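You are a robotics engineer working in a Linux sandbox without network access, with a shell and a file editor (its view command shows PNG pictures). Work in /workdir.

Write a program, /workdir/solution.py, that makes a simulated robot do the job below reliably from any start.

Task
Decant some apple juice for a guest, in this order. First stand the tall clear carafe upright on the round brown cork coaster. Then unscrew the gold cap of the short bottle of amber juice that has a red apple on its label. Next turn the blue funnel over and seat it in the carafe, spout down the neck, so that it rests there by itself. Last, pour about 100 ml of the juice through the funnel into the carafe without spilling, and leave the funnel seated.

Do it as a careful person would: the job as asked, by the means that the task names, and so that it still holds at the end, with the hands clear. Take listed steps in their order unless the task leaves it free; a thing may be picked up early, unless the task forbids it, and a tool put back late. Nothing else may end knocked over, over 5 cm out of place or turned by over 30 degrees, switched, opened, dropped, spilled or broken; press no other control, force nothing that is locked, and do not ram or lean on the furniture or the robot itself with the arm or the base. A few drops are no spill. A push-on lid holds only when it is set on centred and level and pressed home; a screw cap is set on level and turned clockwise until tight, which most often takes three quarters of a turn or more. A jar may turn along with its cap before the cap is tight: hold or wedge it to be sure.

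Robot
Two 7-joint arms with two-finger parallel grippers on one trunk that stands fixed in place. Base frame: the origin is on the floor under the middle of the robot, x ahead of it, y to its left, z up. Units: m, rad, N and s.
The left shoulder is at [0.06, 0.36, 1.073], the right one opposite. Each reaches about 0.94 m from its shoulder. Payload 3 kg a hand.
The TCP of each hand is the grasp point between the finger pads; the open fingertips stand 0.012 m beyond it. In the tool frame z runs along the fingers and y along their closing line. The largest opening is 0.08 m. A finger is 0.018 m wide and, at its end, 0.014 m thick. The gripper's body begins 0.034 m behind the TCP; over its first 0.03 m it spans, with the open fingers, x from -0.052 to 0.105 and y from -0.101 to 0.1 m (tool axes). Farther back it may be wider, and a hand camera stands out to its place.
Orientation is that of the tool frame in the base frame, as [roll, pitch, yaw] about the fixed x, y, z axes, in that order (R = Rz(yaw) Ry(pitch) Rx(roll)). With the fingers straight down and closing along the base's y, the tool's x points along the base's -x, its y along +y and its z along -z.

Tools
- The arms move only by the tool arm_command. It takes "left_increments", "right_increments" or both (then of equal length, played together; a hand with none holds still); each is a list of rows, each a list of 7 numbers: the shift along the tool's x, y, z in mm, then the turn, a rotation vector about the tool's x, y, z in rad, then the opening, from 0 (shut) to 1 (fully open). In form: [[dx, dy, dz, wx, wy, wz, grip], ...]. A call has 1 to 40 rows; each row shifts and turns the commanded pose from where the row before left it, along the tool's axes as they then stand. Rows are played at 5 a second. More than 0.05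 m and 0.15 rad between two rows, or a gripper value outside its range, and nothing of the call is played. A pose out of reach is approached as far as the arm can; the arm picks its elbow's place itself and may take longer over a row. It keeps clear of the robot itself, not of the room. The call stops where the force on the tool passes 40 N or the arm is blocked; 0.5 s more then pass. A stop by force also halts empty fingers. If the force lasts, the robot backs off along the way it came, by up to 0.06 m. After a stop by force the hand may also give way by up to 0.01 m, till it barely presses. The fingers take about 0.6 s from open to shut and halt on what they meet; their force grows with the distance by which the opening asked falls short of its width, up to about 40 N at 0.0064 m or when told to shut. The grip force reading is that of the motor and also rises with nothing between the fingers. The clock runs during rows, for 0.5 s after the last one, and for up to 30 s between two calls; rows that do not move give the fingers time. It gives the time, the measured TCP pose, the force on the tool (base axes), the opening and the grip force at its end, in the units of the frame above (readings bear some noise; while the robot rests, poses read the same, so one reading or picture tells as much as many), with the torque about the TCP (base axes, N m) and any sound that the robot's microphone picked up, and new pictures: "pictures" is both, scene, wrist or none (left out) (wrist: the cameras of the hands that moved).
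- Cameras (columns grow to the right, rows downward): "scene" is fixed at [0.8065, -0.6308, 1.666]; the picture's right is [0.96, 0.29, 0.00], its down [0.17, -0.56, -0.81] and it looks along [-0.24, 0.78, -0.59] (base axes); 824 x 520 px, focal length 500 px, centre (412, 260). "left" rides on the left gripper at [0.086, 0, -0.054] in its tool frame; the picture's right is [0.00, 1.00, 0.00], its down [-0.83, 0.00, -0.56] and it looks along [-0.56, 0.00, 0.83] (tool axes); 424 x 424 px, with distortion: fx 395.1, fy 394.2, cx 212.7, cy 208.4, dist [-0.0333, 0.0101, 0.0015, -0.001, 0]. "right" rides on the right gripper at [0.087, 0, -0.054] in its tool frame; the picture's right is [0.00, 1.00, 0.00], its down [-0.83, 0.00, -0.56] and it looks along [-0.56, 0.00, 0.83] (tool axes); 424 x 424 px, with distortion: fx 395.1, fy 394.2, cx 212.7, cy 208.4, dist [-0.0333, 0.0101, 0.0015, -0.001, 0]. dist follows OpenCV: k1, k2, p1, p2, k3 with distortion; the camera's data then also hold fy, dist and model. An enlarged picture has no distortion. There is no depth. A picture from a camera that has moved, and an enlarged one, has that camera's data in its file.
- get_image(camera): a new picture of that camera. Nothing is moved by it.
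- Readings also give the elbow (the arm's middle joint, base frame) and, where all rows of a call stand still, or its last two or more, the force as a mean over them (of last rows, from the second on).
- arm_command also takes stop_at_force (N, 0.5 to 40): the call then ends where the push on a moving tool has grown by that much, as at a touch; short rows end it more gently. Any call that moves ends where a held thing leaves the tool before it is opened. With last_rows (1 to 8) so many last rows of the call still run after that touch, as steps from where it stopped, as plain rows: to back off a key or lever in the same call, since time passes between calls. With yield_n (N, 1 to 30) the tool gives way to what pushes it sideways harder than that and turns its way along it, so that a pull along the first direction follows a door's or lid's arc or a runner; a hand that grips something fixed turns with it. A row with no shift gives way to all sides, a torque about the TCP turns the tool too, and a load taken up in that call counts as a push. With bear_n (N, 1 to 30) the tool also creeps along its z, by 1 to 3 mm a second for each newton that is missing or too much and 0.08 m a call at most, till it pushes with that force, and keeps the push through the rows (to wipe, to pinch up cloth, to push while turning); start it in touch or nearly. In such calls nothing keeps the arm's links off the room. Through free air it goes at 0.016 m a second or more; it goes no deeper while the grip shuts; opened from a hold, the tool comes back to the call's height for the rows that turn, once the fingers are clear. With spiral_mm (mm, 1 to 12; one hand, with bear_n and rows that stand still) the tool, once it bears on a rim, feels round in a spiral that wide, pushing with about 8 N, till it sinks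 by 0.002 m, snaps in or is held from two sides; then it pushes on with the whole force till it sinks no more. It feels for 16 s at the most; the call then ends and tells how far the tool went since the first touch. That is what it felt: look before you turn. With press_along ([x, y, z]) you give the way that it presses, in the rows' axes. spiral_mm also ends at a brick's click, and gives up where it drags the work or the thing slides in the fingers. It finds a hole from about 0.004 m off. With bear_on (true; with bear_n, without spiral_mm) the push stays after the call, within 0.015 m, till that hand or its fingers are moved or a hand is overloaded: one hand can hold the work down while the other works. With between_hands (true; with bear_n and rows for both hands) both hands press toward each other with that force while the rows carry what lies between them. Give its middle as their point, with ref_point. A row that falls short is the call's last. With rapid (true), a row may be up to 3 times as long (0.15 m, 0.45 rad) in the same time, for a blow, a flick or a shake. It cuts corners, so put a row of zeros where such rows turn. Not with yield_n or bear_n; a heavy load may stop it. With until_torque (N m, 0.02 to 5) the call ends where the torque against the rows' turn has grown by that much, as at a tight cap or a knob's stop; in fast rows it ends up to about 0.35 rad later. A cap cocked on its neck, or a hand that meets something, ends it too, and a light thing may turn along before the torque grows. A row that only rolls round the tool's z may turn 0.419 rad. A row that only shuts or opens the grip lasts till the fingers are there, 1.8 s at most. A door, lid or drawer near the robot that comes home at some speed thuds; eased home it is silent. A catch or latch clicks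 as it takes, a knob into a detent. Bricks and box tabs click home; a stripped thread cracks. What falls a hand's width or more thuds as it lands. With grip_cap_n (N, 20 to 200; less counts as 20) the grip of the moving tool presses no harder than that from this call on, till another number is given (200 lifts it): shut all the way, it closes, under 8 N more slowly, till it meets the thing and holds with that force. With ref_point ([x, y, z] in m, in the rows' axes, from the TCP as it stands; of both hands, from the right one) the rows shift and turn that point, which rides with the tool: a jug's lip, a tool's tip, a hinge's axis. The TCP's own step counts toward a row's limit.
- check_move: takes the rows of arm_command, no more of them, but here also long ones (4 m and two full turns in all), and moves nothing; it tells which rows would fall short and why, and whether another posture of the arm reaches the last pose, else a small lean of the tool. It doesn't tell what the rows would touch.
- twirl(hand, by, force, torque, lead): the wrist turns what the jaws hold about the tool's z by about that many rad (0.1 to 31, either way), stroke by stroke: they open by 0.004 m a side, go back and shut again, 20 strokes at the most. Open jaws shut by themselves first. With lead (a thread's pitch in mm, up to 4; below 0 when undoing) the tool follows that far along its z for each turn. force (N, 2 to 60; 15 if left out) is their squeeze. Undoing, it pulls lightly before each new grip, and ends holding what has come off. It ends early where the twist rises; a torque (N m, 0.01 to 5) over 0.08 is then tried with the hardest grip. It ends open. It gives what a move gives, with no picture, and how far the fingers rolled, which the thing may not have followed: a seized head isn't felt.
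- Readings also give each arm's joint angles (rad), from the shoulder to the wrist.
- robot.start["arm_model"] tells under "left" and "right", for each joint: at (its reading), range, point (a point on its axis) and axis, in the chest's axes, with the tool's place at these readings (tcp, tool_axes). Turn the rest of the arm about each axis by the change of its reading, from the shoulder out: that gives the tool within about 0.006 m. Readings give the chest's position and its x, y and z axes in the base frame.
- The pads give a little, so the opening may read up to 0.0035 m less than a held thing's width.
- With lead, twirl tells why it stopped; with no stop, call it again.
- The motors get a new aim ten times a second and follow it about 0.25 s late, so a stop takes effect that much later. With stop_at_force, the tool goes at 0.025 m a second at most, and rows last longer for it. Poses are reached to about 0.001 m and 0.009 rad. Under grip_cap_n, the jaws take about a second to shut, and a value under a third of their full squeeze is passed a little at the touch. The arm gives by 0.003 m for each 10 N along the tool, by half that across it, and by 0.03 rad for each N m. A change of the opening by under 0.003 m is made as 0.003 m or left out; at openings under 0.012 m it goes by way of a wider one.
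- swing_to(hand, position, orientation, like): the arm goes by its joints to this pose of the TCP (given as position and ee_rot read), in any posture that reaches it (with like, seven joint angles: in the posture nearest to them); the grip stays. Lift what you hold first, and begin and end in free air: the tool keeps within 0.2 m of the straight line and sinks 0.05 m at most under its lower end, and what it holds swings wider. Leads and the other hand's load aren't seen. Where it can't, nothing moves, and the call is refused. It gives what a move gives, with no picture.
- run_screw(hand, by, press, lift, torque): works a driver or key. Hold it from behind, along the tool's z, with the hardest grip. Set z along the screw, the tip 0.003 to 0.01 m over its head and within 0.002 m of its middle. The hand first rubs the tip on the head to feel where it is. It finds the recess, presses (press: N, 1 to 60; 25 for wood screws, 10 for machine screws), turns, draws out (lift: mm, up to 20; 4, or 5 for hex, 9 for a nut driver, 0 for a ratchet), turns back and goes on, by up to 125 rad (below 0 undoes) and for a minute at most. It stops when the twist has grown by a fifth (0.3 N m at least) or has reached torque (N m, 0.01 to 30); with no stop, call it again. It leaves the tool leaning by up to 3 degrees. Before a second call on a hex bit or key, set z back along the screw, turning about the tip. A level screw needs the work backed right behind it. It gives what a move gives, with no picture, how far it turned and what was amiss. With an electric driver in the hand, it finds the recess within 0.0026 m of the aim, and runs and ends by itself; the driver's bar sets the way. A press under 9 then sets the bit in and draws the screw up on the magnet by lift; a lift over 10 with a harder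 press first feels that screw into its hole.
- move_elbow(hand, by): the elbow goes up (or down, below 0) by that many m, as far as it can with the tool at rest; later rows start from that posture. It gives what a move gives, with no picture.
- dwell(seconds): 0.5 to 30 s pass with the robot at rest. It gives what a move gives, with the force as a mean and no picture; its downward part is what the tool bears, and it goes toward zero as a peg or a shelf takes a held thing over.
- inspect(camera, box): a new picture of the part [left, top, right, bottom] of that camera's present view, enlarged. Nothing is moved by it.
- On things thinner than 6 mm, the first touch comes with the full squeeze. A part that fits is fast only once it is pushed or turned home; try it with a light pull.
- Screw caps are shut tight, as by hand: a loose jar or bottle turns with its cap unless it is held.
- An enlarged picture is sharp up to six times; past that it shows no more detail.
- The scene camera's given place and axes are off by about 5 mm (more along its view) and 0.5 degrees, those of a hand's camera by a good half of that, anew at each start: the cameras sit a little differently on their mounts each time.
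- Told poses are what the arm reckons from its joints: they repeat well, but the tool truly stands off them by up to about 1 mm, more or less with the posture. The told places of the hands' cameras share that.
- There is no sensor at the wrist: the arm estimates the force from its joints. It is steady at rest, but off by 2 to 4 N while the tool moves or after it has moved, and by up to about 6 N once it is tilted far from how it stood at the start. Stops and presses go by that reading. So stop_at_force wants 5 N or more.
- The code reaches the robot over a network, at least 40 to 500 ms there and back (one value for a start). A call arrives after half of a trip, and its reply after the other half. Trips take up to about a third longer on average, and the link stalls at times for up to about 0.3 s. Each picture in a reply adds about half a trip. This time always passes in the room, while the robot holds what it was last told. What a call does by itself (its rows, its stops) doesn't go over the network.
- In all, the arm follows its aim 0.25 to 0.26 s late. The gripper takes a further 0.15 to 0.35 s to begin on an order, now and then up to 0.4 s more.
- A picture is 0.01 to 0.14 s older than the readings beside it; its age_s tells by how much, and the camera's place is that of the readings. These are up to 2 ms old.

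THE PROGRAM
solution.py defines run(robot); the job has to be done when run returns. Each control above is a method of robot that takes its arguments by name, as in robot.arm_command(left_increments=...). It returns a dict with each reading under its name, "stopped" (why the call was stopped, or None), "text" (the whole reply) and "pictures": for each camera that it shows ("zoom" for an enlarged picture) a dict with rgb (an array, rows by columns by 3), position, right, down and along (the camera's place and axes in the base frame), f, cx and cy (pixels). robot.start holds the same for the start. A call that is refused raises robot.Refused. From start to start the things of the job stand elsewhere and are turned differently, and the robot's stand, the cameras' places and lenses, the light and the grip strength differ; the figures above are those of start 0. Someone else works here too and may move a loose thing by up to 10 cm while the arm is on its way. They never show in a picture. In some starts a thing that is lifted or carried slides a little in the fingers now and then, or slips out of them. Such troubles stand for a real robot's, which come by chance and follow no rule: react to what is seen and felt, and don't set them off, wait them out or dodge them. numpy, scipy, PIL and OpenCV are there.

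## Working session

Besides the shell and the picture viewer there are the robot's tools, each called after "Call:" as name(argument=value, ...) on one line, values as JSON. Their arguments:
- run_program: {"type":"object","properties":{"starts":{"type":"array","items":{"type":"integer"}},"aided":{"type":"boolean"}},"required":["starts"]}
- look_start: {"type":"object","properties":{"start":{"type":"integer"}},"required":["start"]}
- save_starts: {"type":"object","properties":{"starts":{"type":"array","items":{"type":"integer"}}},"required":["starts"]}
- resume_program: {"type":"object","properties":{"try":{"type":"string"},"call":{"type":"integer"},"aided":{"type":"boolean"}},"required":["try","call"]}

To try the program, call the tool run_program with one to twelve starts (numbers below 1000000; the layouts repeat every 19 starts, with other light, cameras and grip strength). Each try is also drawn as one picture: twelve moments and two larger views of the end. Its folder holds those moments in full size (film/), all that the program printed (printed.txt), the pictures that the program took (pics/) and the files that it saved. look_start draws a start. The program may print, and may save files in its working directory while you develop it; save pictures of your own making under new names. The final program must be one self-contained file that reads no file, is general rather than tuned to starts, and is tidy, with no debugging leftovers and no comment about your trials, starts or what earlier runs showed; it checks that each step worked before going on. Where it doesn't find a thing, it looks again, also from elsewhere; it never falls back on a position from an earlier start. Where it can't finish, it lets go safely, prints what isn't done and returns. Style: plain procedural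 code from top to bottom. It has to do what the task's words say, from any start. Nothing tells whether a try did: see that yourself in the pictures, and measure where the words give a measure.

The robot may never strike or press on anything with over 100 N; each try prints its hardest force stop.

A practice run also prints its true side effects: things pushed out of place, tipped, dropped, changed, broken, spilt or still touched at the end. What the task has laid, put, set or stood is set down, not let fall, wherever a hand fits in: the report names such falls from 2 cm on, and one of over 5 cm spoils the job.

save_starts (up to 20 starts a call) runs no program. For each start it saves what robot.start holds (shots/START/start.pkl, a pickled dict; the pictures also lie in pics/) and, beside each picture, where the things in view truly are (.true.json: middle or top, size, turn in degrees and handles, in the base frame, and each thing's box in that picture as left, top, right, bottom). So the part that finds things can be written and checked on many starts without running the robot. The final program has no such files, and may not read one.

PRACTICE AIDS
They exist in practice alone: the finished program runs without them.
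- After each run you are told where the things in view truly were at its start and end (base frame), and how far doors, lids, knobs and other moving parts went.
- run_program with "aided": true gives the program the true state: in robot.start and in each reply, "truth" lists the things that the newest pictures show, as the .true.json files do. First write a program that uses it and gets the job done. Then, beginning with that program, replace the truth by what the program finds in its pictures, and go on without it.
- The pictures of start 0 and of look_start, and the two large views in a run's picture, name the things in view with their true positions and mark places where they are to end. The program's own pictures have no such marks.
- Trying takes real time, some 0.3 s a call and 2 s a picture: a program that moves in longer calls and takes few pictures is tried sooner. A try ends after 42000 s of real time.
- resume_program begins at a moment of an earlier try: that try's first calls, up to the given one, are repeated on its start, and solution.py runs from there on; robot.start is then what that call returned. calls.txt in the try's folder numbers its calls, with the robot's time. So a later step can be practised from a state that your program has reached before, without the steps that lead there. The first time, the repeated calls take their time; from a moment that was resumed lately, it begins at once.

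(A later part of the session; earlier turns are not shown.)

View /workdir/dev/m.png

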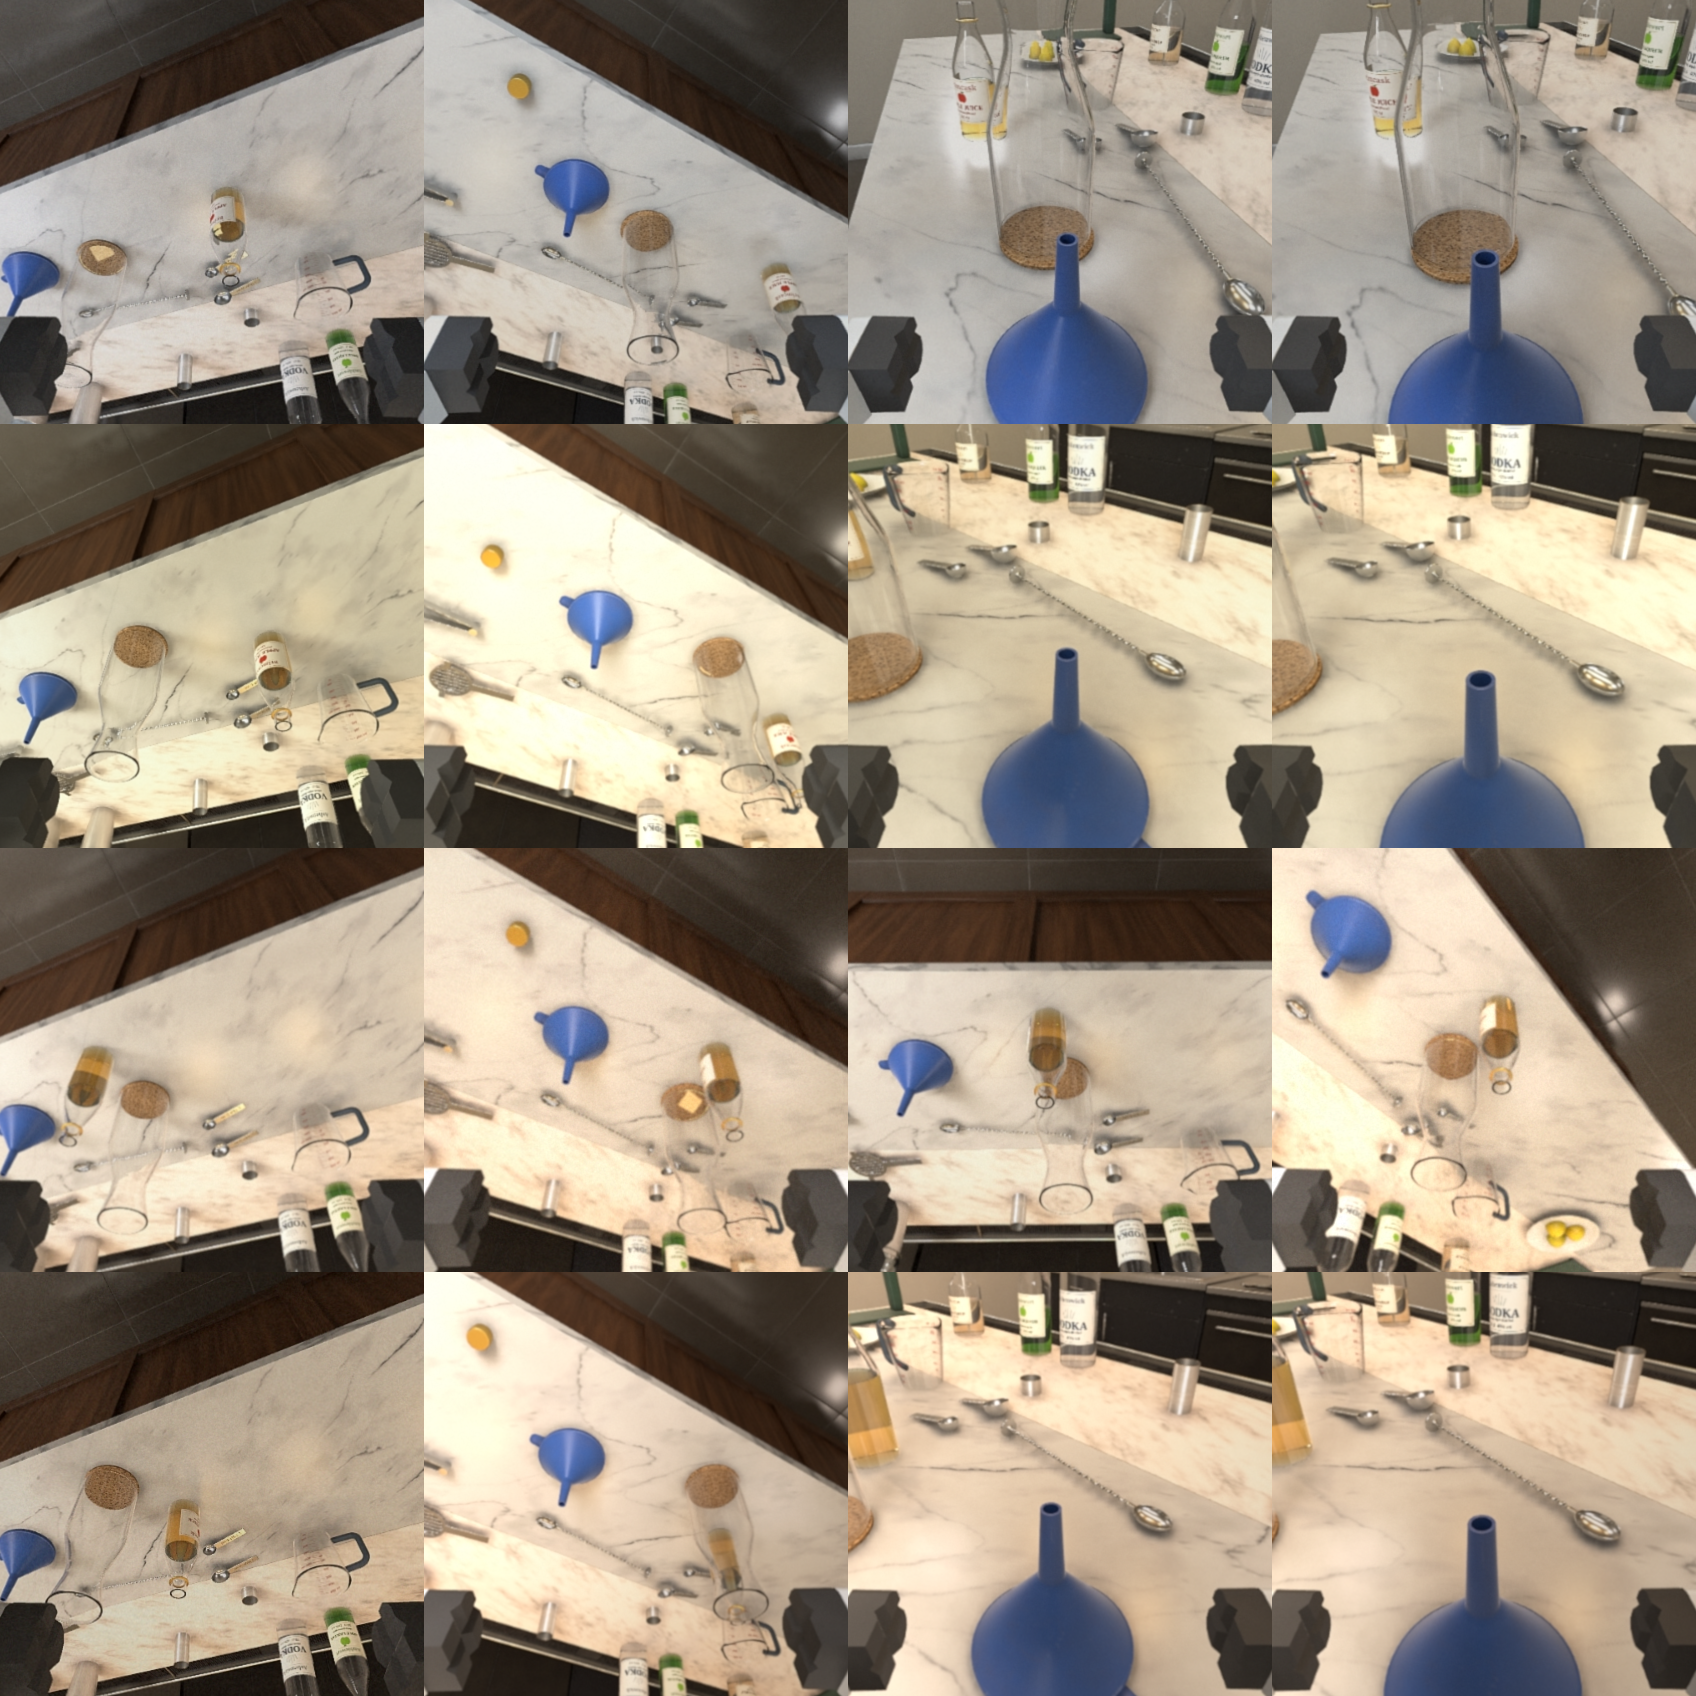

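```bash
cd /workdir/dev && cat build.sh && cat src/a_head.py src/b_plan.py
```

```text
#!/bin/bash
# usage: build.sh final | build.sh POUR HELP [extra file]
cd /workdir/dev
if [ "$1" = final ]; then cat src/[a-e]_*.py > ../solution.py; else (cat src/[a-e]_*.py src/z_debug.py; echo "POUR, HELP = $1, $2"; [ -n "$3" ] && cat $3) > ../solution.py; fi
python3 -m py_compile ../solution.py && wc -l ../solution.py; rm -rf ../__pycache__
"""Decant apple juice: carafe onto the coaster, cap off, funnel into the carafe, pour 100 ml."""
import cv2
import numpy as np
from scipy.ndimage import map_coordinates
from scipy.spatial.transform import Rotation

UP = np.array([0.0, 0.0, 1.0])
OTHER = {'left': 'right', 'right': 'left'}
SHOULDER = {'left': np.array([.06, .36, 1.073]), 'right': np.array([.06, -.36, 1.073])}
COUNTER = 0.92   # height of the counter top
HOVER = 1.42     # a hand at this height is well above everything on the counter
LIFT = 0.02      # things are carried this far above the counter
YAWS = np.radians(np.arange(-90, 91, 15))

# The things as solids of revolution: (height, radius) from the foot up.
PROFILE = {
    'carafe': [(0, .049), (.113, .049), (.185, .026), (.205, .026), (.25, .037)],
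    'coaster': [(0, .05), (.006, .05)],
    'bottle': [(0, .03), (.108, .03), (.163, .0155), (.196, .0155)],
    'cap': [(0, .0155), (.02, .0155)],
    'funnel': [(0, .0575), (.008, .0575), (.075, .0085), (.125, .006)],
    'turned funnel': [(0, .006), (.05, .0085), (.117, .0575), (.125, .0575)],
}
# Where each is gripped from the side: height, and the width that the jaws then read.
GRIP = {'carafe': (.197, .055), 'bottle': (.08, .059), 'funnel': (.095, .016)}
BOTTLE_INSIDE = [(.004, .0278), (.108, .0278), (.163, .0104), (.193, .0104)]
SEAT = .2895     # height of the seated funnel's mouth above the carafe's foot
PORTION = 100.0  # ml
# How well a picture has to match for a thing to count as seen.
ENOUGH = {'carafe': .42, 'coaster': .35, 'bottle': .33, 'funnel': .33, 'turned funnel': .33}
# Views over the counter: hand, the y that it looks at, yaw. Each hand's first is where it is parked.
LOOKOUTS = [('left', .22, -.4), ('right', -.08, .55), ('left', .05, 0), ('right', -.25, 0), ('left', .45, 0),
            ('right', .1, .9)]

# The hand as spheres (x, y, z, radius) in the tool frame, and the radii of spheres along the forearm.
HAND = np.array([(0, side * y, z, r) for side in (-1, 1) for y, z, r in [
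    (.048, -.002, .015), (.053, -.024, .016), (.086, -.05, .022), (.02, -.06, .028), (.058, -.06, .028),
    (.075, -.09, .032), (.055, -.125, .035)]] + [
    (-.036, 0, -.055, .018), (-.036, 0, -.072, .018), (.093, 0, -.065, .022), (.06, 0, -.083, .014),
    (0, 0, -.095, .04), (0, 0, -.135, .048), (0, 0, -.19, .05), (0, 0, -.245, .05)])
FOREARM = np.array([.06, .056, .04, .06, .06, .08])
EMPTY = np.zeros((0, 4))
EYE, EYE_DIP = np.array([.086, 0, -.054]), .597   # the hand camera's place on the tool and its angle to it

state = {}                                # the newest readings
things = {}                               # name: where its foot stands
known = {'cap off': False}                # what has been found out and done so far
opening = {'left': .08, 'right': .08}     # what the jaws were last told
trail = {'left': [], 'right': []}         # the poses passed since the hand took what it holds
eye_shift = {'left': np.zeros(3), 'right': np.zeros(3)}
chance = np.random.default_rng(0)


class Setback(Exception):
    """Something did not go as planned; the step may be tried again."""


class NoWay(Setback):
    """An arm cannot do something without coming too near a thing or its own limits."""


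# ---------------------------------------------------------------- geometry

def pose(axes, position):
    frame = np.eye(4)
    frame[:3, :3], frame[:3, 3] = axes, position
    return frame


def turn(vector):
    return Rotation.from_rotvec(vector).as_matrix()


def turn_of(axes):
    return Rotation.from_matrix(axes).as_rotvec()


def unit(vector):
    return vector / (np.linalg.norm(vector, axis=-1, keepdims=True) + 1e-12)


def apart(a, b):
    """The level distance between two places."""
    return np.linalg.norm((a - b)[..., :2], axis=-1)


def heading(yaw):
    return np.stack([np.cos(yaw), np.sin(yaw), np.zeros_like(yaw)], -1)


def lattice(*ranges):
    return np.stack(np.meshgrid(*ranges, indexing='ij'), -1).reshape(-1, len(ranges)).astype(float)


def shifted(frame, by):
    return pose(frame[:3, :3], frame[:3, 3] + by)


def raised(frame, by):
    return shifted(frame, by * UP)


def backed(frame, by):
    return shifted(frame, -by * frame[:3, 2])


def above(frame, height=HOVER):
    return raised(frame, max(0, height - frame[2, 3]))


def aloft(hand, frame):
    """The pose taken high up, and as far toward the shoulder as the arm's reach then needs."""
    arm = backed(above(frame), .21)[:3, 3] - SHOULDER[hand]
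    excess = max(0, np.linalg.norm(arm[:2]) - np.sqrt(max(.1, .69 ** 2 - arm[2] ** 2)))
    return shifted(above(frame), -excess * unit(arm * [1, 1, 0]))


def aim(position, yaw, pitch=0.0, roll=0.0):
    """The tool pointing along yaw and down by pitch; without roll its camera is on top."""
    z = np.cos(pitch) * heading(yaw) - np.sin(pitch) * UP
    y = heading(yaw - np.pi / 2)
    return pose(np.column_stack([np.cross(y, z), y, z]) @ turn(roll * UP), position)


def gaze(target, yaw, pitch, distance):
    """The tool pose at which the hand's camera looks at the target along yaw and down by pitch."""
    tool = aim(backed(aim(target, yaw, pitch), distance)[:3, 3], yaw, pitch + EYE_DIP, np.pi)
    return shifted(tool, -tool[:3, :3] @ EYE)


def blend(a, b, share):
    return pose(a[:3, :3] @ turn(share * turn_of(a[:3, :3].T @ b[:3, :3])), a[:3, 3] + share * (b - a)[:3, 3])


def difference(a, b):
    """The distance and the angle between two poses."""
    return np.linalg.norm((b - a)[:3, 3]), np.linalg.norm(turn_of(a[:3, :3].T @ b[:3, :3]))


def tcp(hand):
    return pose(Rotation.from_euler('xyz', state[hand + '_ee_rot']).as_matrix(), state[hand + '_position'])


def joints(hand):
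    return np.array(state[hand + '_joint angles'])


# ---------------------------------------------------------------- planning

def chain(hand, postures):
    """For each posture: the tool's pose, a point on each joint's axis, and those axes."""
    model = state['arm_model'][hand]
    axes = np.tile(np.transpose(state['chest axes']), (len(postures), 1, 1))
    origin = np.tile(state['chest position'], (len(postures), 1))
    points, directions = [], []
    for j in range(7):
        axis, point = unit(np.array(model['axis'][j])), np.array(model['point'][j])
        points.append(axes @ point + origin)
        directions.append(axes @ axis)
        skew, angle = np.cross(np.eye(3), axis), (postures[:, j] - model['at'][j])[:, None, None]
        axes = axes @ (np.eye(3) + np.sin(angle) * skew + (1 - np.cos(angle)) * (skew @ skew))
        origin = points[-1] - axes @ point
    tools = np.tile(np.eye(4), (len(postures), 1, 1))
    tools[:, :3, :3], tools[:, :3, 3] = axes @ np.transpose(model['tool_axes']), axes @ np.array(model['tcp']) + origin
    return tools, np.stack(points, 1), np.stack(directions, 1)


def solve(hand, goals, postures, steps, centring=0.0):
    """Damped least squares from these postures to the goals; gives the postures and what they miss by."""
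    low, high = np.transpose(state['arm_model'][hand]['range'])
    for i in range(steps + 1):
        tools, points, directions = chain(hand, postures)
        miss = np.hstack([(goals - tools)[:, :3, 3], .3 * turn_of(goals[:, :3, :3] @ tools[:, :3, :3].swapaxes(1, 2))])
        if i == steps:
            return postures, np.linalg.norm(miss, axis=1)
        jacobian = np.concatenate([np.cross(directions, tools[:, None, :3, 3] - points), .3 * directions], 2)
        drift = -centring * (i < steps - 2) * ((2 * postures - low - high) / (high - low)) ** 3
        rest = (miss - np.einsum('nji,nj->ni', jacobian, drift))[..., None]
        step = drift + (jacobian @ np.linalg.solve(jacobian.swapaxes(1, 2) @ jacobian + 2e-4 * np.eye(6), rest))[..., 0]
        postures = np.clip(postures + step / np.maximum(1, np.abs(step).max(1, keepdims=True) / .4), low, high)


def lead_ins(hand, goals):
    """Ways high up from the present posture to each of the postures that reach a goal, and each way's goal."""
    seeds = np.array([[0, 0, 0, 1.9, forearm, wrist, roll]
                      for forearm, wrist in ((-2, .8), (0, 1.2), (2, .8)) for roll in (-2.3, .3)])
    found, miss = solve(hand, np.repeat(goals, len(seeds), 0), np.tile(seeds, (len(goals), 1)), 50, .3)
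    found = found.reshape(len(goals), -1, 7)
    repeated = np.triu(np.abs(found[:, :, None] - found[:, None]).max(3) < .5, 1).any(1)
    which, seed = np.nonzero((miss.reshape(len(goals), -1) < .002) & ~repeated)
    stages = np.linspace(joints(hand), found[which, seed], 7, axis=1)
    ways = chain(hand, stages.reshape(-1, 7))[0].reshape(-1, 7, 4, 4)
    ways[..., 2, 3] = np.maximum(ways[..., 2, 3], min(tcp(hand)[2, 3], HOVER) - .03)
    ways[:, 0], ways[:, -1] = tcp(hand), goals[which]
    return ways, which


def spheres(hand, postures, load=EMPTY):
    """Centres and radii of spheres that cover the forearm, the hand and last its load."""
    tools, points, directions = chain(hand, postures)
    wrist, elbow, aside = points[:, 5], points[:, 3], directions[:, 5]
    back = directions[:, 4] * np.sign(np.sum(directions[:, 4] * (elbow - wrist), 1, keepdims=True))
    arm = [wrist + a * aside + b * back for a, b in ((0, 0), (.075, 0), (.075, .1), (.03, .19), (0, .29))] + [elbow]
    riding = np.vstack([HAND, load])
    centres = riding[:, :3] @ tools[:, :3, :3].swapaxes(1, 2) + tools[:, None, :3, 3]
    return np.concatenate([np.stack(arm, 1), centres], 1), np.concatenate([FOREARM, riding[:, 3]])


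def distance_table(profile):
    """The distance to a solid of revolution by height (from 0.2 m under its foot) and radius, in 2 mm cells."""
    corners = np.array([(0, 0)] + [(r, z) for z, r in profile] + [(0, profile[-1][0])]) + [0, .2]
    free = cv2.fillPoly(np.full((400, 200), 255, np.uint8), [np.int32(np.round(corners / .002))], 0)
    return cv2.distanceTransform(free, cv2.DIST_L2, 0) * .002


DISTANCE = {name: distance_table(profile) for name, profile in PROFILE.items()}


def room(centres, radii, obstacles):
    """The least gap between each set of spheres and the obstacles."""
    gap = np.ones(centres.shape[:-1])
    for name, foot in obstacles.items():
        row = np.clip((centres[..., 2] - foot[2] + .201) / .002, 0, 399).astype(int)
        gap = np.minimum(gap, DISTANCE[name][row, np.minimum(apart(centres, foot) / .002, 199).astype(int)])
    return (gap - radii).min(-1)


def follow(hand, routes, postures, legs, alone):
    """Play routes of poses on the arm's model. Gives the end postures and the least margins: 1 is ample, 0 none.

    legs gives the obstacles and the load for each stretch; alone leaves the other arm out."""
    low, high = np.transpose(state['arm_model'][hand]['range'])
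    low = np.maximum(low, [-9, -9, -9, .5, -9, .1, -9])   # the elbow stays bent, the hand off the forearm
    (other,), other_radii = spheres(OTHER[hand], joints(OTHER[hand])[None])
    postures, margins = postures.copy(), np.full((len(routes), 6), 1.5)
    for leg, (obstacles, load) in enumerate(legs if len(routes) else []):
        a, b = routes[:, leg], routes[:, leg + 1]
        shift, twist = (b - a)[:, :3, 3], turn_of(a[:, :3, :3].swapaxes(1, 2) @ b[:, :3, :3])
        strides = np.maximum(np.linalg.norm(shift, axis=1) / .03, np.linalg.norm(twist, axis=1) / .15) + .1
        count = 1 + int(strides.max())
        for share in np.arange(1, count + 1) / count:
            live = margins.min(1) > 0
            if not live.any():
                return postures, margins
            goals = a[live]
            goals[:, :3, 3] += share * shift[live]
            goals[:, :3, :3] = goals[:, :3, :3] @ turn(share * twist[live])
            reached, miss = solve(hand, goals, postures[live], 2)
            centres, radii = spheres(hand, reached, load)
            squares = (centres ** 2).sum(2)[..., None] + (other ** 2).sum(1) - 2 * centres @ other.T
            margins[live] = np.minimum(margins[live], np.column_stack([
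                np.minimum(reached - low, high - reached).min(1) / .3,
                room(centres, radii, obstacles) / .03,
                ((centres[..., 2] - radii)[:, :len(radii) - len(load)].min(1) - COUNTER) / .02,
                (np.sqrt(np.abs(squares)) - other_radii - radii[:, None] + alone).min((1, 2)) / .04,
                2 - miss / .002,
                (.6 - np.abs(reached - postures[live]).max(1) * count / strides[live]) / .25]))
            postures[live] = reached
    return postures, margins


def rate(hand, routes, legs, alone=False):
    """A score for each route (about 1 is good, 0 impossible) and the poses that lead to its beginning."""
    routes, now = np.array(routes), joints(hand)
    beginnings, index = np.unique(routes[:, 0].round(6), axis=0, return_inverse=True)
    if np.allclose(beginnings, tcp(hand), atol=1e-4):
        leads, goal = beginnings[:1, None], np.zeros(1)
    else:
        leads, goal = lead_ins(hand, beginnings)
    arrived, early = follow(hand, leads, np.tile(now, (len(leads), 1)), [(besides(), EMPTY)] * (leads.shape[1] - 1), False)
    which, lead = np.nonzero((index.reshape(-1, 1) == goal) & (early.min(1) > 0))
    margins = np.minimum(early[lead], follow(hand, routes[which], arrived[lead], legs, alone)[1]).clip(0)
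    total = np.minimum(margins.min(1), 1) * (1 + .1 * margins.mean(1) - .01 * np.abs(arrived[lead] - now).sum(1))
    scores, ways = np.zeros(len(routes)), [[] for _ in routes]
    for i in np.argsort(total):
        scores[which[i]], ways[which[i]] = total[i], list(leads[lead[i], 1:])
    return scores, ways


def besides(*names):
    return {name: foot for name, foot in things.items() if name not in names + ('coaster',)}


def side_grasp(name, foot, yaw, roll=0.0):
    return backed(aim(foot + GRIP[name][0] * UP, yaw, 0, roll), .003)


def load_of(name):
    """A thing in a side grasp as spheres in the tool frame."""
    heights, radii = np.transpose(PROFILE[name])
    levels = np.linspace(.01, heights[-1] - .01, 7)
    return np.array([(z - GRIP[name][0], 0, .003, np.interp(z, heights, radii)) for z in levels])


def way_in(hand, grasp):
    """From high up to a grasp, by two poses from which the hand's camera sees the thing."""
    return [aloft(hand, backed(grasp, .11)), raised(backed(grasp, .11), .08), raised(backed(grasp, .07), .055), grasp]


def way_out(hand, grasp):
    return [backed(grasp, .075), aloft(hand, backed(grasp, .075))]


def carries(start, end):
    """Ways (cost, poses) from a grasp to over another pose: low and straight, low and bent to a side, or high."""
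    aside = np.cross(UP, unit((end - start)[:3, 3]))
    for bend, height in ((0, LIFT), (.06, LIFT), (-.06, LIFT), (.12, LIFT), (-.12, LIFT), (0, .29)):
        way = [start] + [shifted(blend(start, end, share), bend * aside) for share in (.15, .85)] + [end]
        depths = [frame[0, 3] for frame in way]
        stray = max(0, known['edge'] + .04 - min(depths)) + max(depths) - max(depths[0], depths[-1])
        yield abs(bend) + 5 * stray + 2 * height, [raised(frame, height) for frame in way]
```

```bash
cd /workdir/dev && cat src/c_see.py src/d_move.py
```

```text
# ---------------------------------------------------------------- seeing

def prepare(picture, hand):
    """A hand camera's picture as the maps that things are looked for in, with the camera's pose."""
    focal = np.array([picture['f'], picture.get('fy', picture['f'])])
    centre = np.array([picture['cx'], picture['cy']])
    lens = np.array([[focal[0], 0, centre[0]], [0, focal[1], centre[1]], [0, 0, 1]])
    rgb = cv2.undistort(picture['rgb'], lens, np.array(picture.get('dist', np.zeros(5))))
    red, green, blue = np.log(cv2.GaussianBlur(rgb.astype(np.float32), (0, 0), .7) + 12).transpose(2, 0, 1)
    light = (red + green + blue) / 3
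    white = light >= np.percentile(light, 70)
    warm = red - blue - np.median((red - blue)[white])
    ruddy = red - green - np.median((red - green)[white])
    return {'place': picture['position'] + tcp(hand)[:3, :3] @ eye_shift[hand], 'focal': focal, 'centre': centre,
            'axes': np.column_stack([picture['right'], picture['down'], picture['along']]),
            'dark': -light, 'warm': warm, 'blue': np.maximum(-warm, 0), 'amber': np.minimum(warm, 3 * ruddy)}


def project(view, points):
    local = (points - view['place']) @ view['axes']
    return local[..., :2] / np.maximum(local[..., 2:], 1e-3) * view['focal'] + view['centre']


def sample(view, channel, pixels):
    """A map's values at these pixels; NaN outside the picture."""
    return map_coordinates(view[channel], [pixels[..., 1], pixels[..., 0]], order=1, cval=np.nan)


def outline(view, feet, axis, low, high):
    """The closed outline, as the camera sees it, of the cone between two (height, radius) rings."""
    (z0, r0), (z1, r1) = low, high
    sight = view['place'] - feet
    height = np.sum(sight * axis, 1, keepdims=True)
    front = sight - height * axis
    limb = np.arccos(np.clip((r0 + (r1 - r0) * (height - z0) / (z1 - z0)) / np.linalg.norm(front, axis=1)[:, None], -1, 1))
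    arc, flank = np.linspace(0, 1, 21), np.linspace(0, 1, 9)[1:]
    angle = np.hstack([-limb + arc * 2 * (limb - np.pi * (height < z0)), limb + 0 * flank,
                       limb - arc[1:] * 2 * (limb - np.pi * (height > z1)), -limb + 0 * flank])[..., None]
    share = np.concatenate([0 * arc, flank, 1 + 0 * arc[1:], 1 - flank])[:, None]
    front = unit(front)
    radial = np.cos(angle) * front[:, None] + np.sin(angle) * np.cross(axis, front)[:, None]
    return feet[:, None] + (z0 + share * (z1 - z0)) * np.reshape(axis, (-1, 1, 3)) + (r0 + share * (r1 - r0)) * radial


def across(view, channel, curves, reach):
    """A map's values just inside, on and just outside each piece of closed curves, and the pieces' shares."""
    pixels = project(view, curves)
    middle, piece = (pixels[:, 1:] + pixels[:, :-1]) / 2, np.diff(pixels, axis=1)
    normal = piece[..., ::-1] * [1, -1]
    span = np.maximum(2, reach * view['focal'][0] / np.linalg.norm(curves[:, :1] - view['place'], axis=2, keepdims=True))
    out = unit(normal) * np.sign(np.sum(normal * middle, (1, 2), keepdims=True)) * span
    length = np.linalg.norm(piece, axis=2)
    return [sample(view, channel, middle + k * out) for k in (-1, 0, 1)] + [length / (length.sum(1, keepdims=True) + 1e-9)]


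def edge_match(view, channel, contrast, feet, axis, low, high, reach):
    """How much of a cone's outline shows as an edge of about that contrast, from 0 to 1."""
    inside, _, outside, share = across(view, channel, outline(view, feet, axis, low, high), reach)
    return np.nansum(share * np.tanh(np.maximum(inside - outside, 0) / contrast), 1)


def funnel_match(view, mouths, axis, reach):
    bowl = edge_match(view, 'blue', .5, mouths, axis, (.003, .0585), (.075, .0095), reach)
    return .75 * bowl + .25 * edge_match(view, 'blue', .5, mouths, axis, (.075, .0085), (.125, .006), reach)


def ring_match(view, channel, contrast, feet, height, radius, reach):
    """How much of a level ring shows as a line of about that contrast, from 0 to 1."""
    rings = feet[:, None] + height * UP + radius * heading(np.linspace(0, 2 * np.pi, 49))
    inside, line, outside, share = across(view, channel, rings, reach)
    return np.nansum(share * np.tanh(np.maximum(line - np.maximum(inside, outside), 0) / contrast), 1)


def match(view, name, feet, reach):
    """How well the picture shows the thing standing at each of these places, from 0 to 1."""
    if name == 'coaster':
        return edge_match(view, 'amber', .35, feet, UP, *PROFILE[name], reach)
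    if name == 'funnel':
        return funnel_match(view, feet, UP, reach)
    if name == 'turned funnel':
        return edge_match(view, 'blue', .5, feet, UP, (.05, .0095), (.122, .0585), max(reach, .004))
    if name == 'carafe':   # of the clear glass, the rim shows as a dark line and the foot as a grey disc
        foot = edge_match(view, 'dark', .1, feet, UP, (0, .046), (.008, .046), .008)
        return ring_match(view, 'dark', .25, feet, .249, .036, .0035) * (.7 + .3 * foot)
    if known['cap off']:   # the cap leaves a gold collar on the bottle's neck
        gold = ring_match(view, 'warm', .25, feet, .171, .0142, .003)
    else:
        gold = edge_match(view, 'warm', .5, feet, UP, (.1705, .015), (.1955, .015), reach)
    juice = edge_match(view, 'amber', .2, feet, UP, (.003, .029), (.075, .029), .008)
    return gold * np.minimum(1, .3 + 3 * juice)


def locate(view, name, near, height):
    """The place where the picture shows the thing best, and how well."""
    step = .003 if name in ('carafe', 'bottle') else .006
    if near is None:
        feet = lattice(known['edge'] + np.arange(0, .42, step), np.arange(-.45, .65, step), [height])
    else:
        feet = near * [1, 1, 0] + lattice(*[np.arange(-.024, .025, step / 2)] * 2, [height])
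    score = match(view, name, feet, step)
    for step in (.0015, .0004):
        feet = feet[score.argmax()] + lattice(*[np.arange(-4, 5) * step] * 2, [0])
        score = match(view, name, feet, 1.5 * step)
    return feet[score.argmax()], score.max()


def fit_funnel(view, mouth, axis, spread=.012):
    """The funnel's pose in the picture near this guess: middle of the mouth, axis toward the spout, match."""
    for scale in spread * .7 ** np.arange(9):
        mouths = mouth + chance.normal(0, scale, (900, 3))
        axes = unit(axis + chance.normal(0, 12 * scale, (900, 3)))
        score = funnel_match(view, mouths, axes, scale / 2)
        best = np.argsort(score)[-12:]
        mouth, axis = mouths[best].mean(0), unit(axes[best].mean(0))
    return mouth, axis, score.max()


def tab_direction(view, mouth, axis):
    """The way that the tab on the funnel's rim points."""
    ways = unit(np.cross(axis, heading(np.radians(np.arange(0, 360, 3)))))
    blue = np.nan_to_num(sample(view, 'blue', project(view, mouth + np.array([.066, .07, .074])[:, None, None] * ways)))
    return unit((np.minimum(blue, .6).mean(0) ** 4) @ ways)


def juice_level(views, foot):
    """The height of the juice's surface in the standing bottle."""
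    levels = np.arange(.012, .145, .0005)
    radii = np.interp(levels, *np.transpose(BOTTLE_INSIDE))
    rings = foot + levels[:, None, None] * UP + radii[:, None, None] * heading(np.linspace(0, 2 * np.pi, 73))
    score = 0
    for view in views:
        inside, _, outside, share = across(view, 'dark', rings, .001)
        score = score + np.nansum(share * np.tanh((inside - outside) / .3), 1)
    return levels[score.argmax()]


def counter_edge(view):
    """Where the counter top begins, along x."""
    depths = np.arange(.38, .7, .004)
    points = lattice(depths, view['place'][1] + np.linspace(-.15, .15, 21), [COUNTER])
    dark = np.median(sample(view, 'dark', project(view, points)).reshape(len(depths), -1), 1)
    return depths[np.nanargmax(dark[:-6] - dark[6:]) + 5]


def free_spots(radius):
    """Places (cost, foot) on the front of the counter where a thing of that radius can stand."""
    spots = lattice(known['edge'] + np.array([.06, .11, .16]), np.arange(-.4, .36, .05), [COUNTER])
    patches = spots[:, None] + lattice(*[np.linspace(-radius, radius, 9)] * 2, [0])
    clutter = np.ones(len(spots))
    for view in known['views']:
        dark = sample(view, 'dark', project(view, patches))
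        clutter = np.minimum(clutter, 1 - np.mean(dark < np.percentile(view['dark'], 30) + .35, 1))
    return [(3 * amount, spot) for amount, spot in zip(clutter, spots)
            if all(apart(spot, foot) > radius + PROFILE[name][0][1] + .03 for name, foot in things.items())]


def calibrate(picture, hand):
    """How far the camera sits from its told place, going by where the edges of the open finger pads show."""
    view, tool = prepare(picture, hand), tcp(hand)
    edges = np.array([(8, 49, 1, 0), (8, 46, 1, 0), (7.9, 43, 1, 0), (7.8, 41, 1, 0), (6, 39.3, 0, -1),
                      (-.5, 39.3, 0, -1), (-2.6, 39.3, 0, -1), (-5.8, 39.8, 0, -1), (-9.6, 40.9, 0, -1)])
    edges = np.vstack([edges, edges * [1, -1, 1, -1]])   # x and y in mm, and the way out of the pad
    shift = np.zeros(3)
    for step, count in ((.0008, 14), (.0002, 6)):
        shifts = shift + lattice(*[np.arange(-count, count + 1) * step] * 3)
        sides = [np.column_stack([edges[:, :2] / 1000 + k * (step + .0003) * edges[:, 2:], np.full(len(edges), .011)])
                 - shifts[:, None] for k in (-1, 1)]
        pad, beyond = [sample(view, 'dark', project(view, side @ tool[:3, :3].T + tool[:3, 3])) for side in sides]
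        shift = shifts[np.nansum(np.exp(-beyond / 2) - np.exp(-pad / 2), 1).argmax()]
    return shift


# ---------------------------------------------------------------- moving

def rows_for(hand, frames):
    steps = [np.linalg.inv(a) @ b for a, b in zip([tcp(hand)] + frames, frames)]
    return [[*(1000 * step[:3, 3]).tolist(), *turn_of(step[:3, :3]).tolist(), opening[hand] / .08] for step in steps]


def play(robot, hand, frames, **options):
    """Play one row for each pose. Tells whether a touch that was asked for ended them; other stops are setbacks."""
    rows = rows_for(hand, frames)
    for first in range(0, len(rows), 40):
        state.update(robot.arm_command(**{hand + '_increments': rows[first:first + 40]}, **options))
        why = state['stopped']
        if why and 'as much as was asked' in why:
            return True
        if why:
            if 'left the tool' in why:
                trail[hand] = []
            raise Setback(why)
    return False


def move(robot, hand, goals, step=.03, arc=.12, **options):
    """Go straight from pose to pose and check the arrival. Tells whether a touch that was asked for came first."""
    frames = [tcp(hand)]
    for goal in goals:
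        distance, angle = difference(frames[-1], goal)
        count = 1 + int(max(distance / step, angle / arc))
        frames += [blend(frames[-1], goal, k / count) for k in range(1, count + 1)]
    if trail[hand]:
        trail[hand] += goals
    touched = play(robot, hand, frames[1:], **options)
    distance, angle = difference(tcp(hand), frames[-1])
    if not touched and (distance > .01 or angle > .08):
        raise Setback(f'the {hand} arm fell short of where it was sent')
    return touched


def jaws(robot, hand, width, **options):
    opening[hand] = width
    if width:
        trail[hand] = []
    play(robot, hand, [tcp(hand)] * 3, **options)


def grip(robot, hand, name, least, most, force=200):
    jaws(robot, hand, 0, grip_cap_n=force)
    if not least < state[hand + '_grip_width'] < most:
        raise Setback(f'the {hand} hand did not get hold of the {name}')
    trail[hand] = [tcp(hand)]


def set_out(robot, hand, purpose, options, legs, alone=False):
    """Pick the best of the options (cost, route) that the arm can follow, go to its beginning and give the route."""
    if options:
        costs, routes = zip(*options)
        scores, leads = rate(hand, routes, legs, alone)
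        worth = np.where(scores > .1, scores - costs + chance.uniform(0, .02, len(routes)), -np.inf)
        for _ in range(min(12, np.isfinite(worth).sum())):
            best = worth.argmax()
            route = routes[best]
            reply = robot.check_move(**{hand + '_increments': rows_for(hand, leads[best] + route[1:])})
            if 'every row is in reach' in reply['text']:
                move(robot, hand, leads[best], step=.04, arc=.14)
                return route
            worth -= .3 * np.mean(np.abs(np.array(routes) - route).max((2, 3)) < .01, 1)
            worth[best] = -np.inf
    raise NoWay(f'the {hand} arm finds no clear way to {purpose}')


def set_down(robot, hand, goal, width=.08):
    """Lower what the hand holds until it bears on its support, and open."""
    if tcp(hand)[2, 3] > goal[2, 3] + 2 * LIFT:
        move(robot, hand, [raised(goal, LIFT)], step=.012)
    move(robot, hand, [raised(goal, -.008)], step=.002, stop_at_force=10)
    play(robot, hand, [raised(tcp(hand), -.001)])
    jaws(robot, hand, width)


def put_back(robot, hand):
    """Bring what the hand holds back the way it came and set it down."""
    first, *passed = trail[hand]
    if not passed:
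        return jaws(robot, hand, .08)
    last = np.argmin([np.dot(difference(tcp(hand), frame), [1, .1]) for frame in passed])
    move(robot, hand, [above(frame, first[2, 3] + LIFT) for frame in passed[last::-1] + [first]], step=.015, arc=.1)
    set_down(robot, hand, first)


def withdraw(robot, hand):
    """Draw the open hand back from what it is at and take it up."""
    now = tcp(hand)
    homeward = unit((SHOULDER[hand] - now[:3, 3]) * [1, 1, 0])
    options = []
    for back in (0, .045, .075, .11):
        clear = backed(now, back)
        for near, dip in lattice((0, .08, .16), (0, .4)):
            end = pose(turn(dip * np.cross(UP, now[:3, 2])) @ now[:3, :3], clear[:3, 3] + near * homeward)
            options.append((4 * abs(back - .075) + near + dip / 5, [now, clear, aloft(hand, end)]))
    route = set_out(robot, hand, 'draw back', options, [({}, EMPTY), (besides(), EMPTY)])
    move(robot, hand, route[1:2], step=.015)
    move(robot, hand, route[2:])


def let_go(robot, hand):
    """After a setback: put down whatever the hand holds, open it and take it up."""
    def feel_down():
        if not opening[hand] and state[hand + '_grip_width'] > .0015:
            centres, radii = spheres(hand, joints(hand)[None])
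            depth = (centres[0, :, 2] - radii).min() - COUNTER
            move(robot, hand, [raised(tcp(hand), -depth)], step=.004, stop_at_force=8)

    for action in (lambda: trail[hand] and put_back(robot, hand), feel_down, lambda: jaws(robot, hand, .08),
                   lambda: tcp(hand)[2, 3] < HOVER - .02 and withdraw(robot, hand),
                   lambda: tcp(hand)[2, 3] < HOVER - .02 and move(robot, hand, way_out(hand, tcp(hand)), step=.015)):
        try:
            action()
        except (Setback, robot.Refused) as why:
            print('While letting go:', why)


def look(robot, hand):
    return prepare(robot.get_image(camera=hand)['pictures'][hand], hand)


def look_out(robot, hand, y, yaw):
    """Take the hand to where its camera overlooks the counter round y, with the arm in its plain posture."""
    goal = above(gaze(np.array([known['edge'] + .17, y, COUNTER]), yaw, .9, .72))
    if tcp(hand)[2, 3] < HOVER - .02:
        withdraw(robot, hand)
    if np.dot(difference(tcp(hand), goal), [1, .1]) > .02:
        try:
            state.update(robot.swing_to(hand=hand, position=goal[:3, 3].tolist(), like=[0, -.4, 0, 1.6, 0, 2, 0],
                                        orientation=Rotation.from_matrix(goal[:3, :3]).as_euler('xyz').tolist()))
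        except robot.Refused:
            set_out(robot, hand, 'look over the counter', [(0, [goal])], [])


def park(robot, hand):
    look_out(robot, *next(lookout for lookout in LOOKOUTS if lookout[0] == hand))


def watch(robot, hand, target, obstacles, yaw, pitch):
    """Bring the free hand's camera close to the target, looking about along that yaw and pitch; gives the picture."""
    places = [(.3 * abs(turned) + .5 * abs(dipped) + distance, gaze(target, yaw + turned, pitch + dipped, distance))
              for turned in YAWS[2:-2] for dipped in (-.4, -.2, 0, .2) for distance in (.3, .36, .42)]
    options = [(cost, [aloft(hand, place), place]) for cost, place in places]
    move(robot, hand, set_out(robot, hand, 'get a view', options, [(obstacles, EMPTY)])[1:])
    return look(robot, hand)
```

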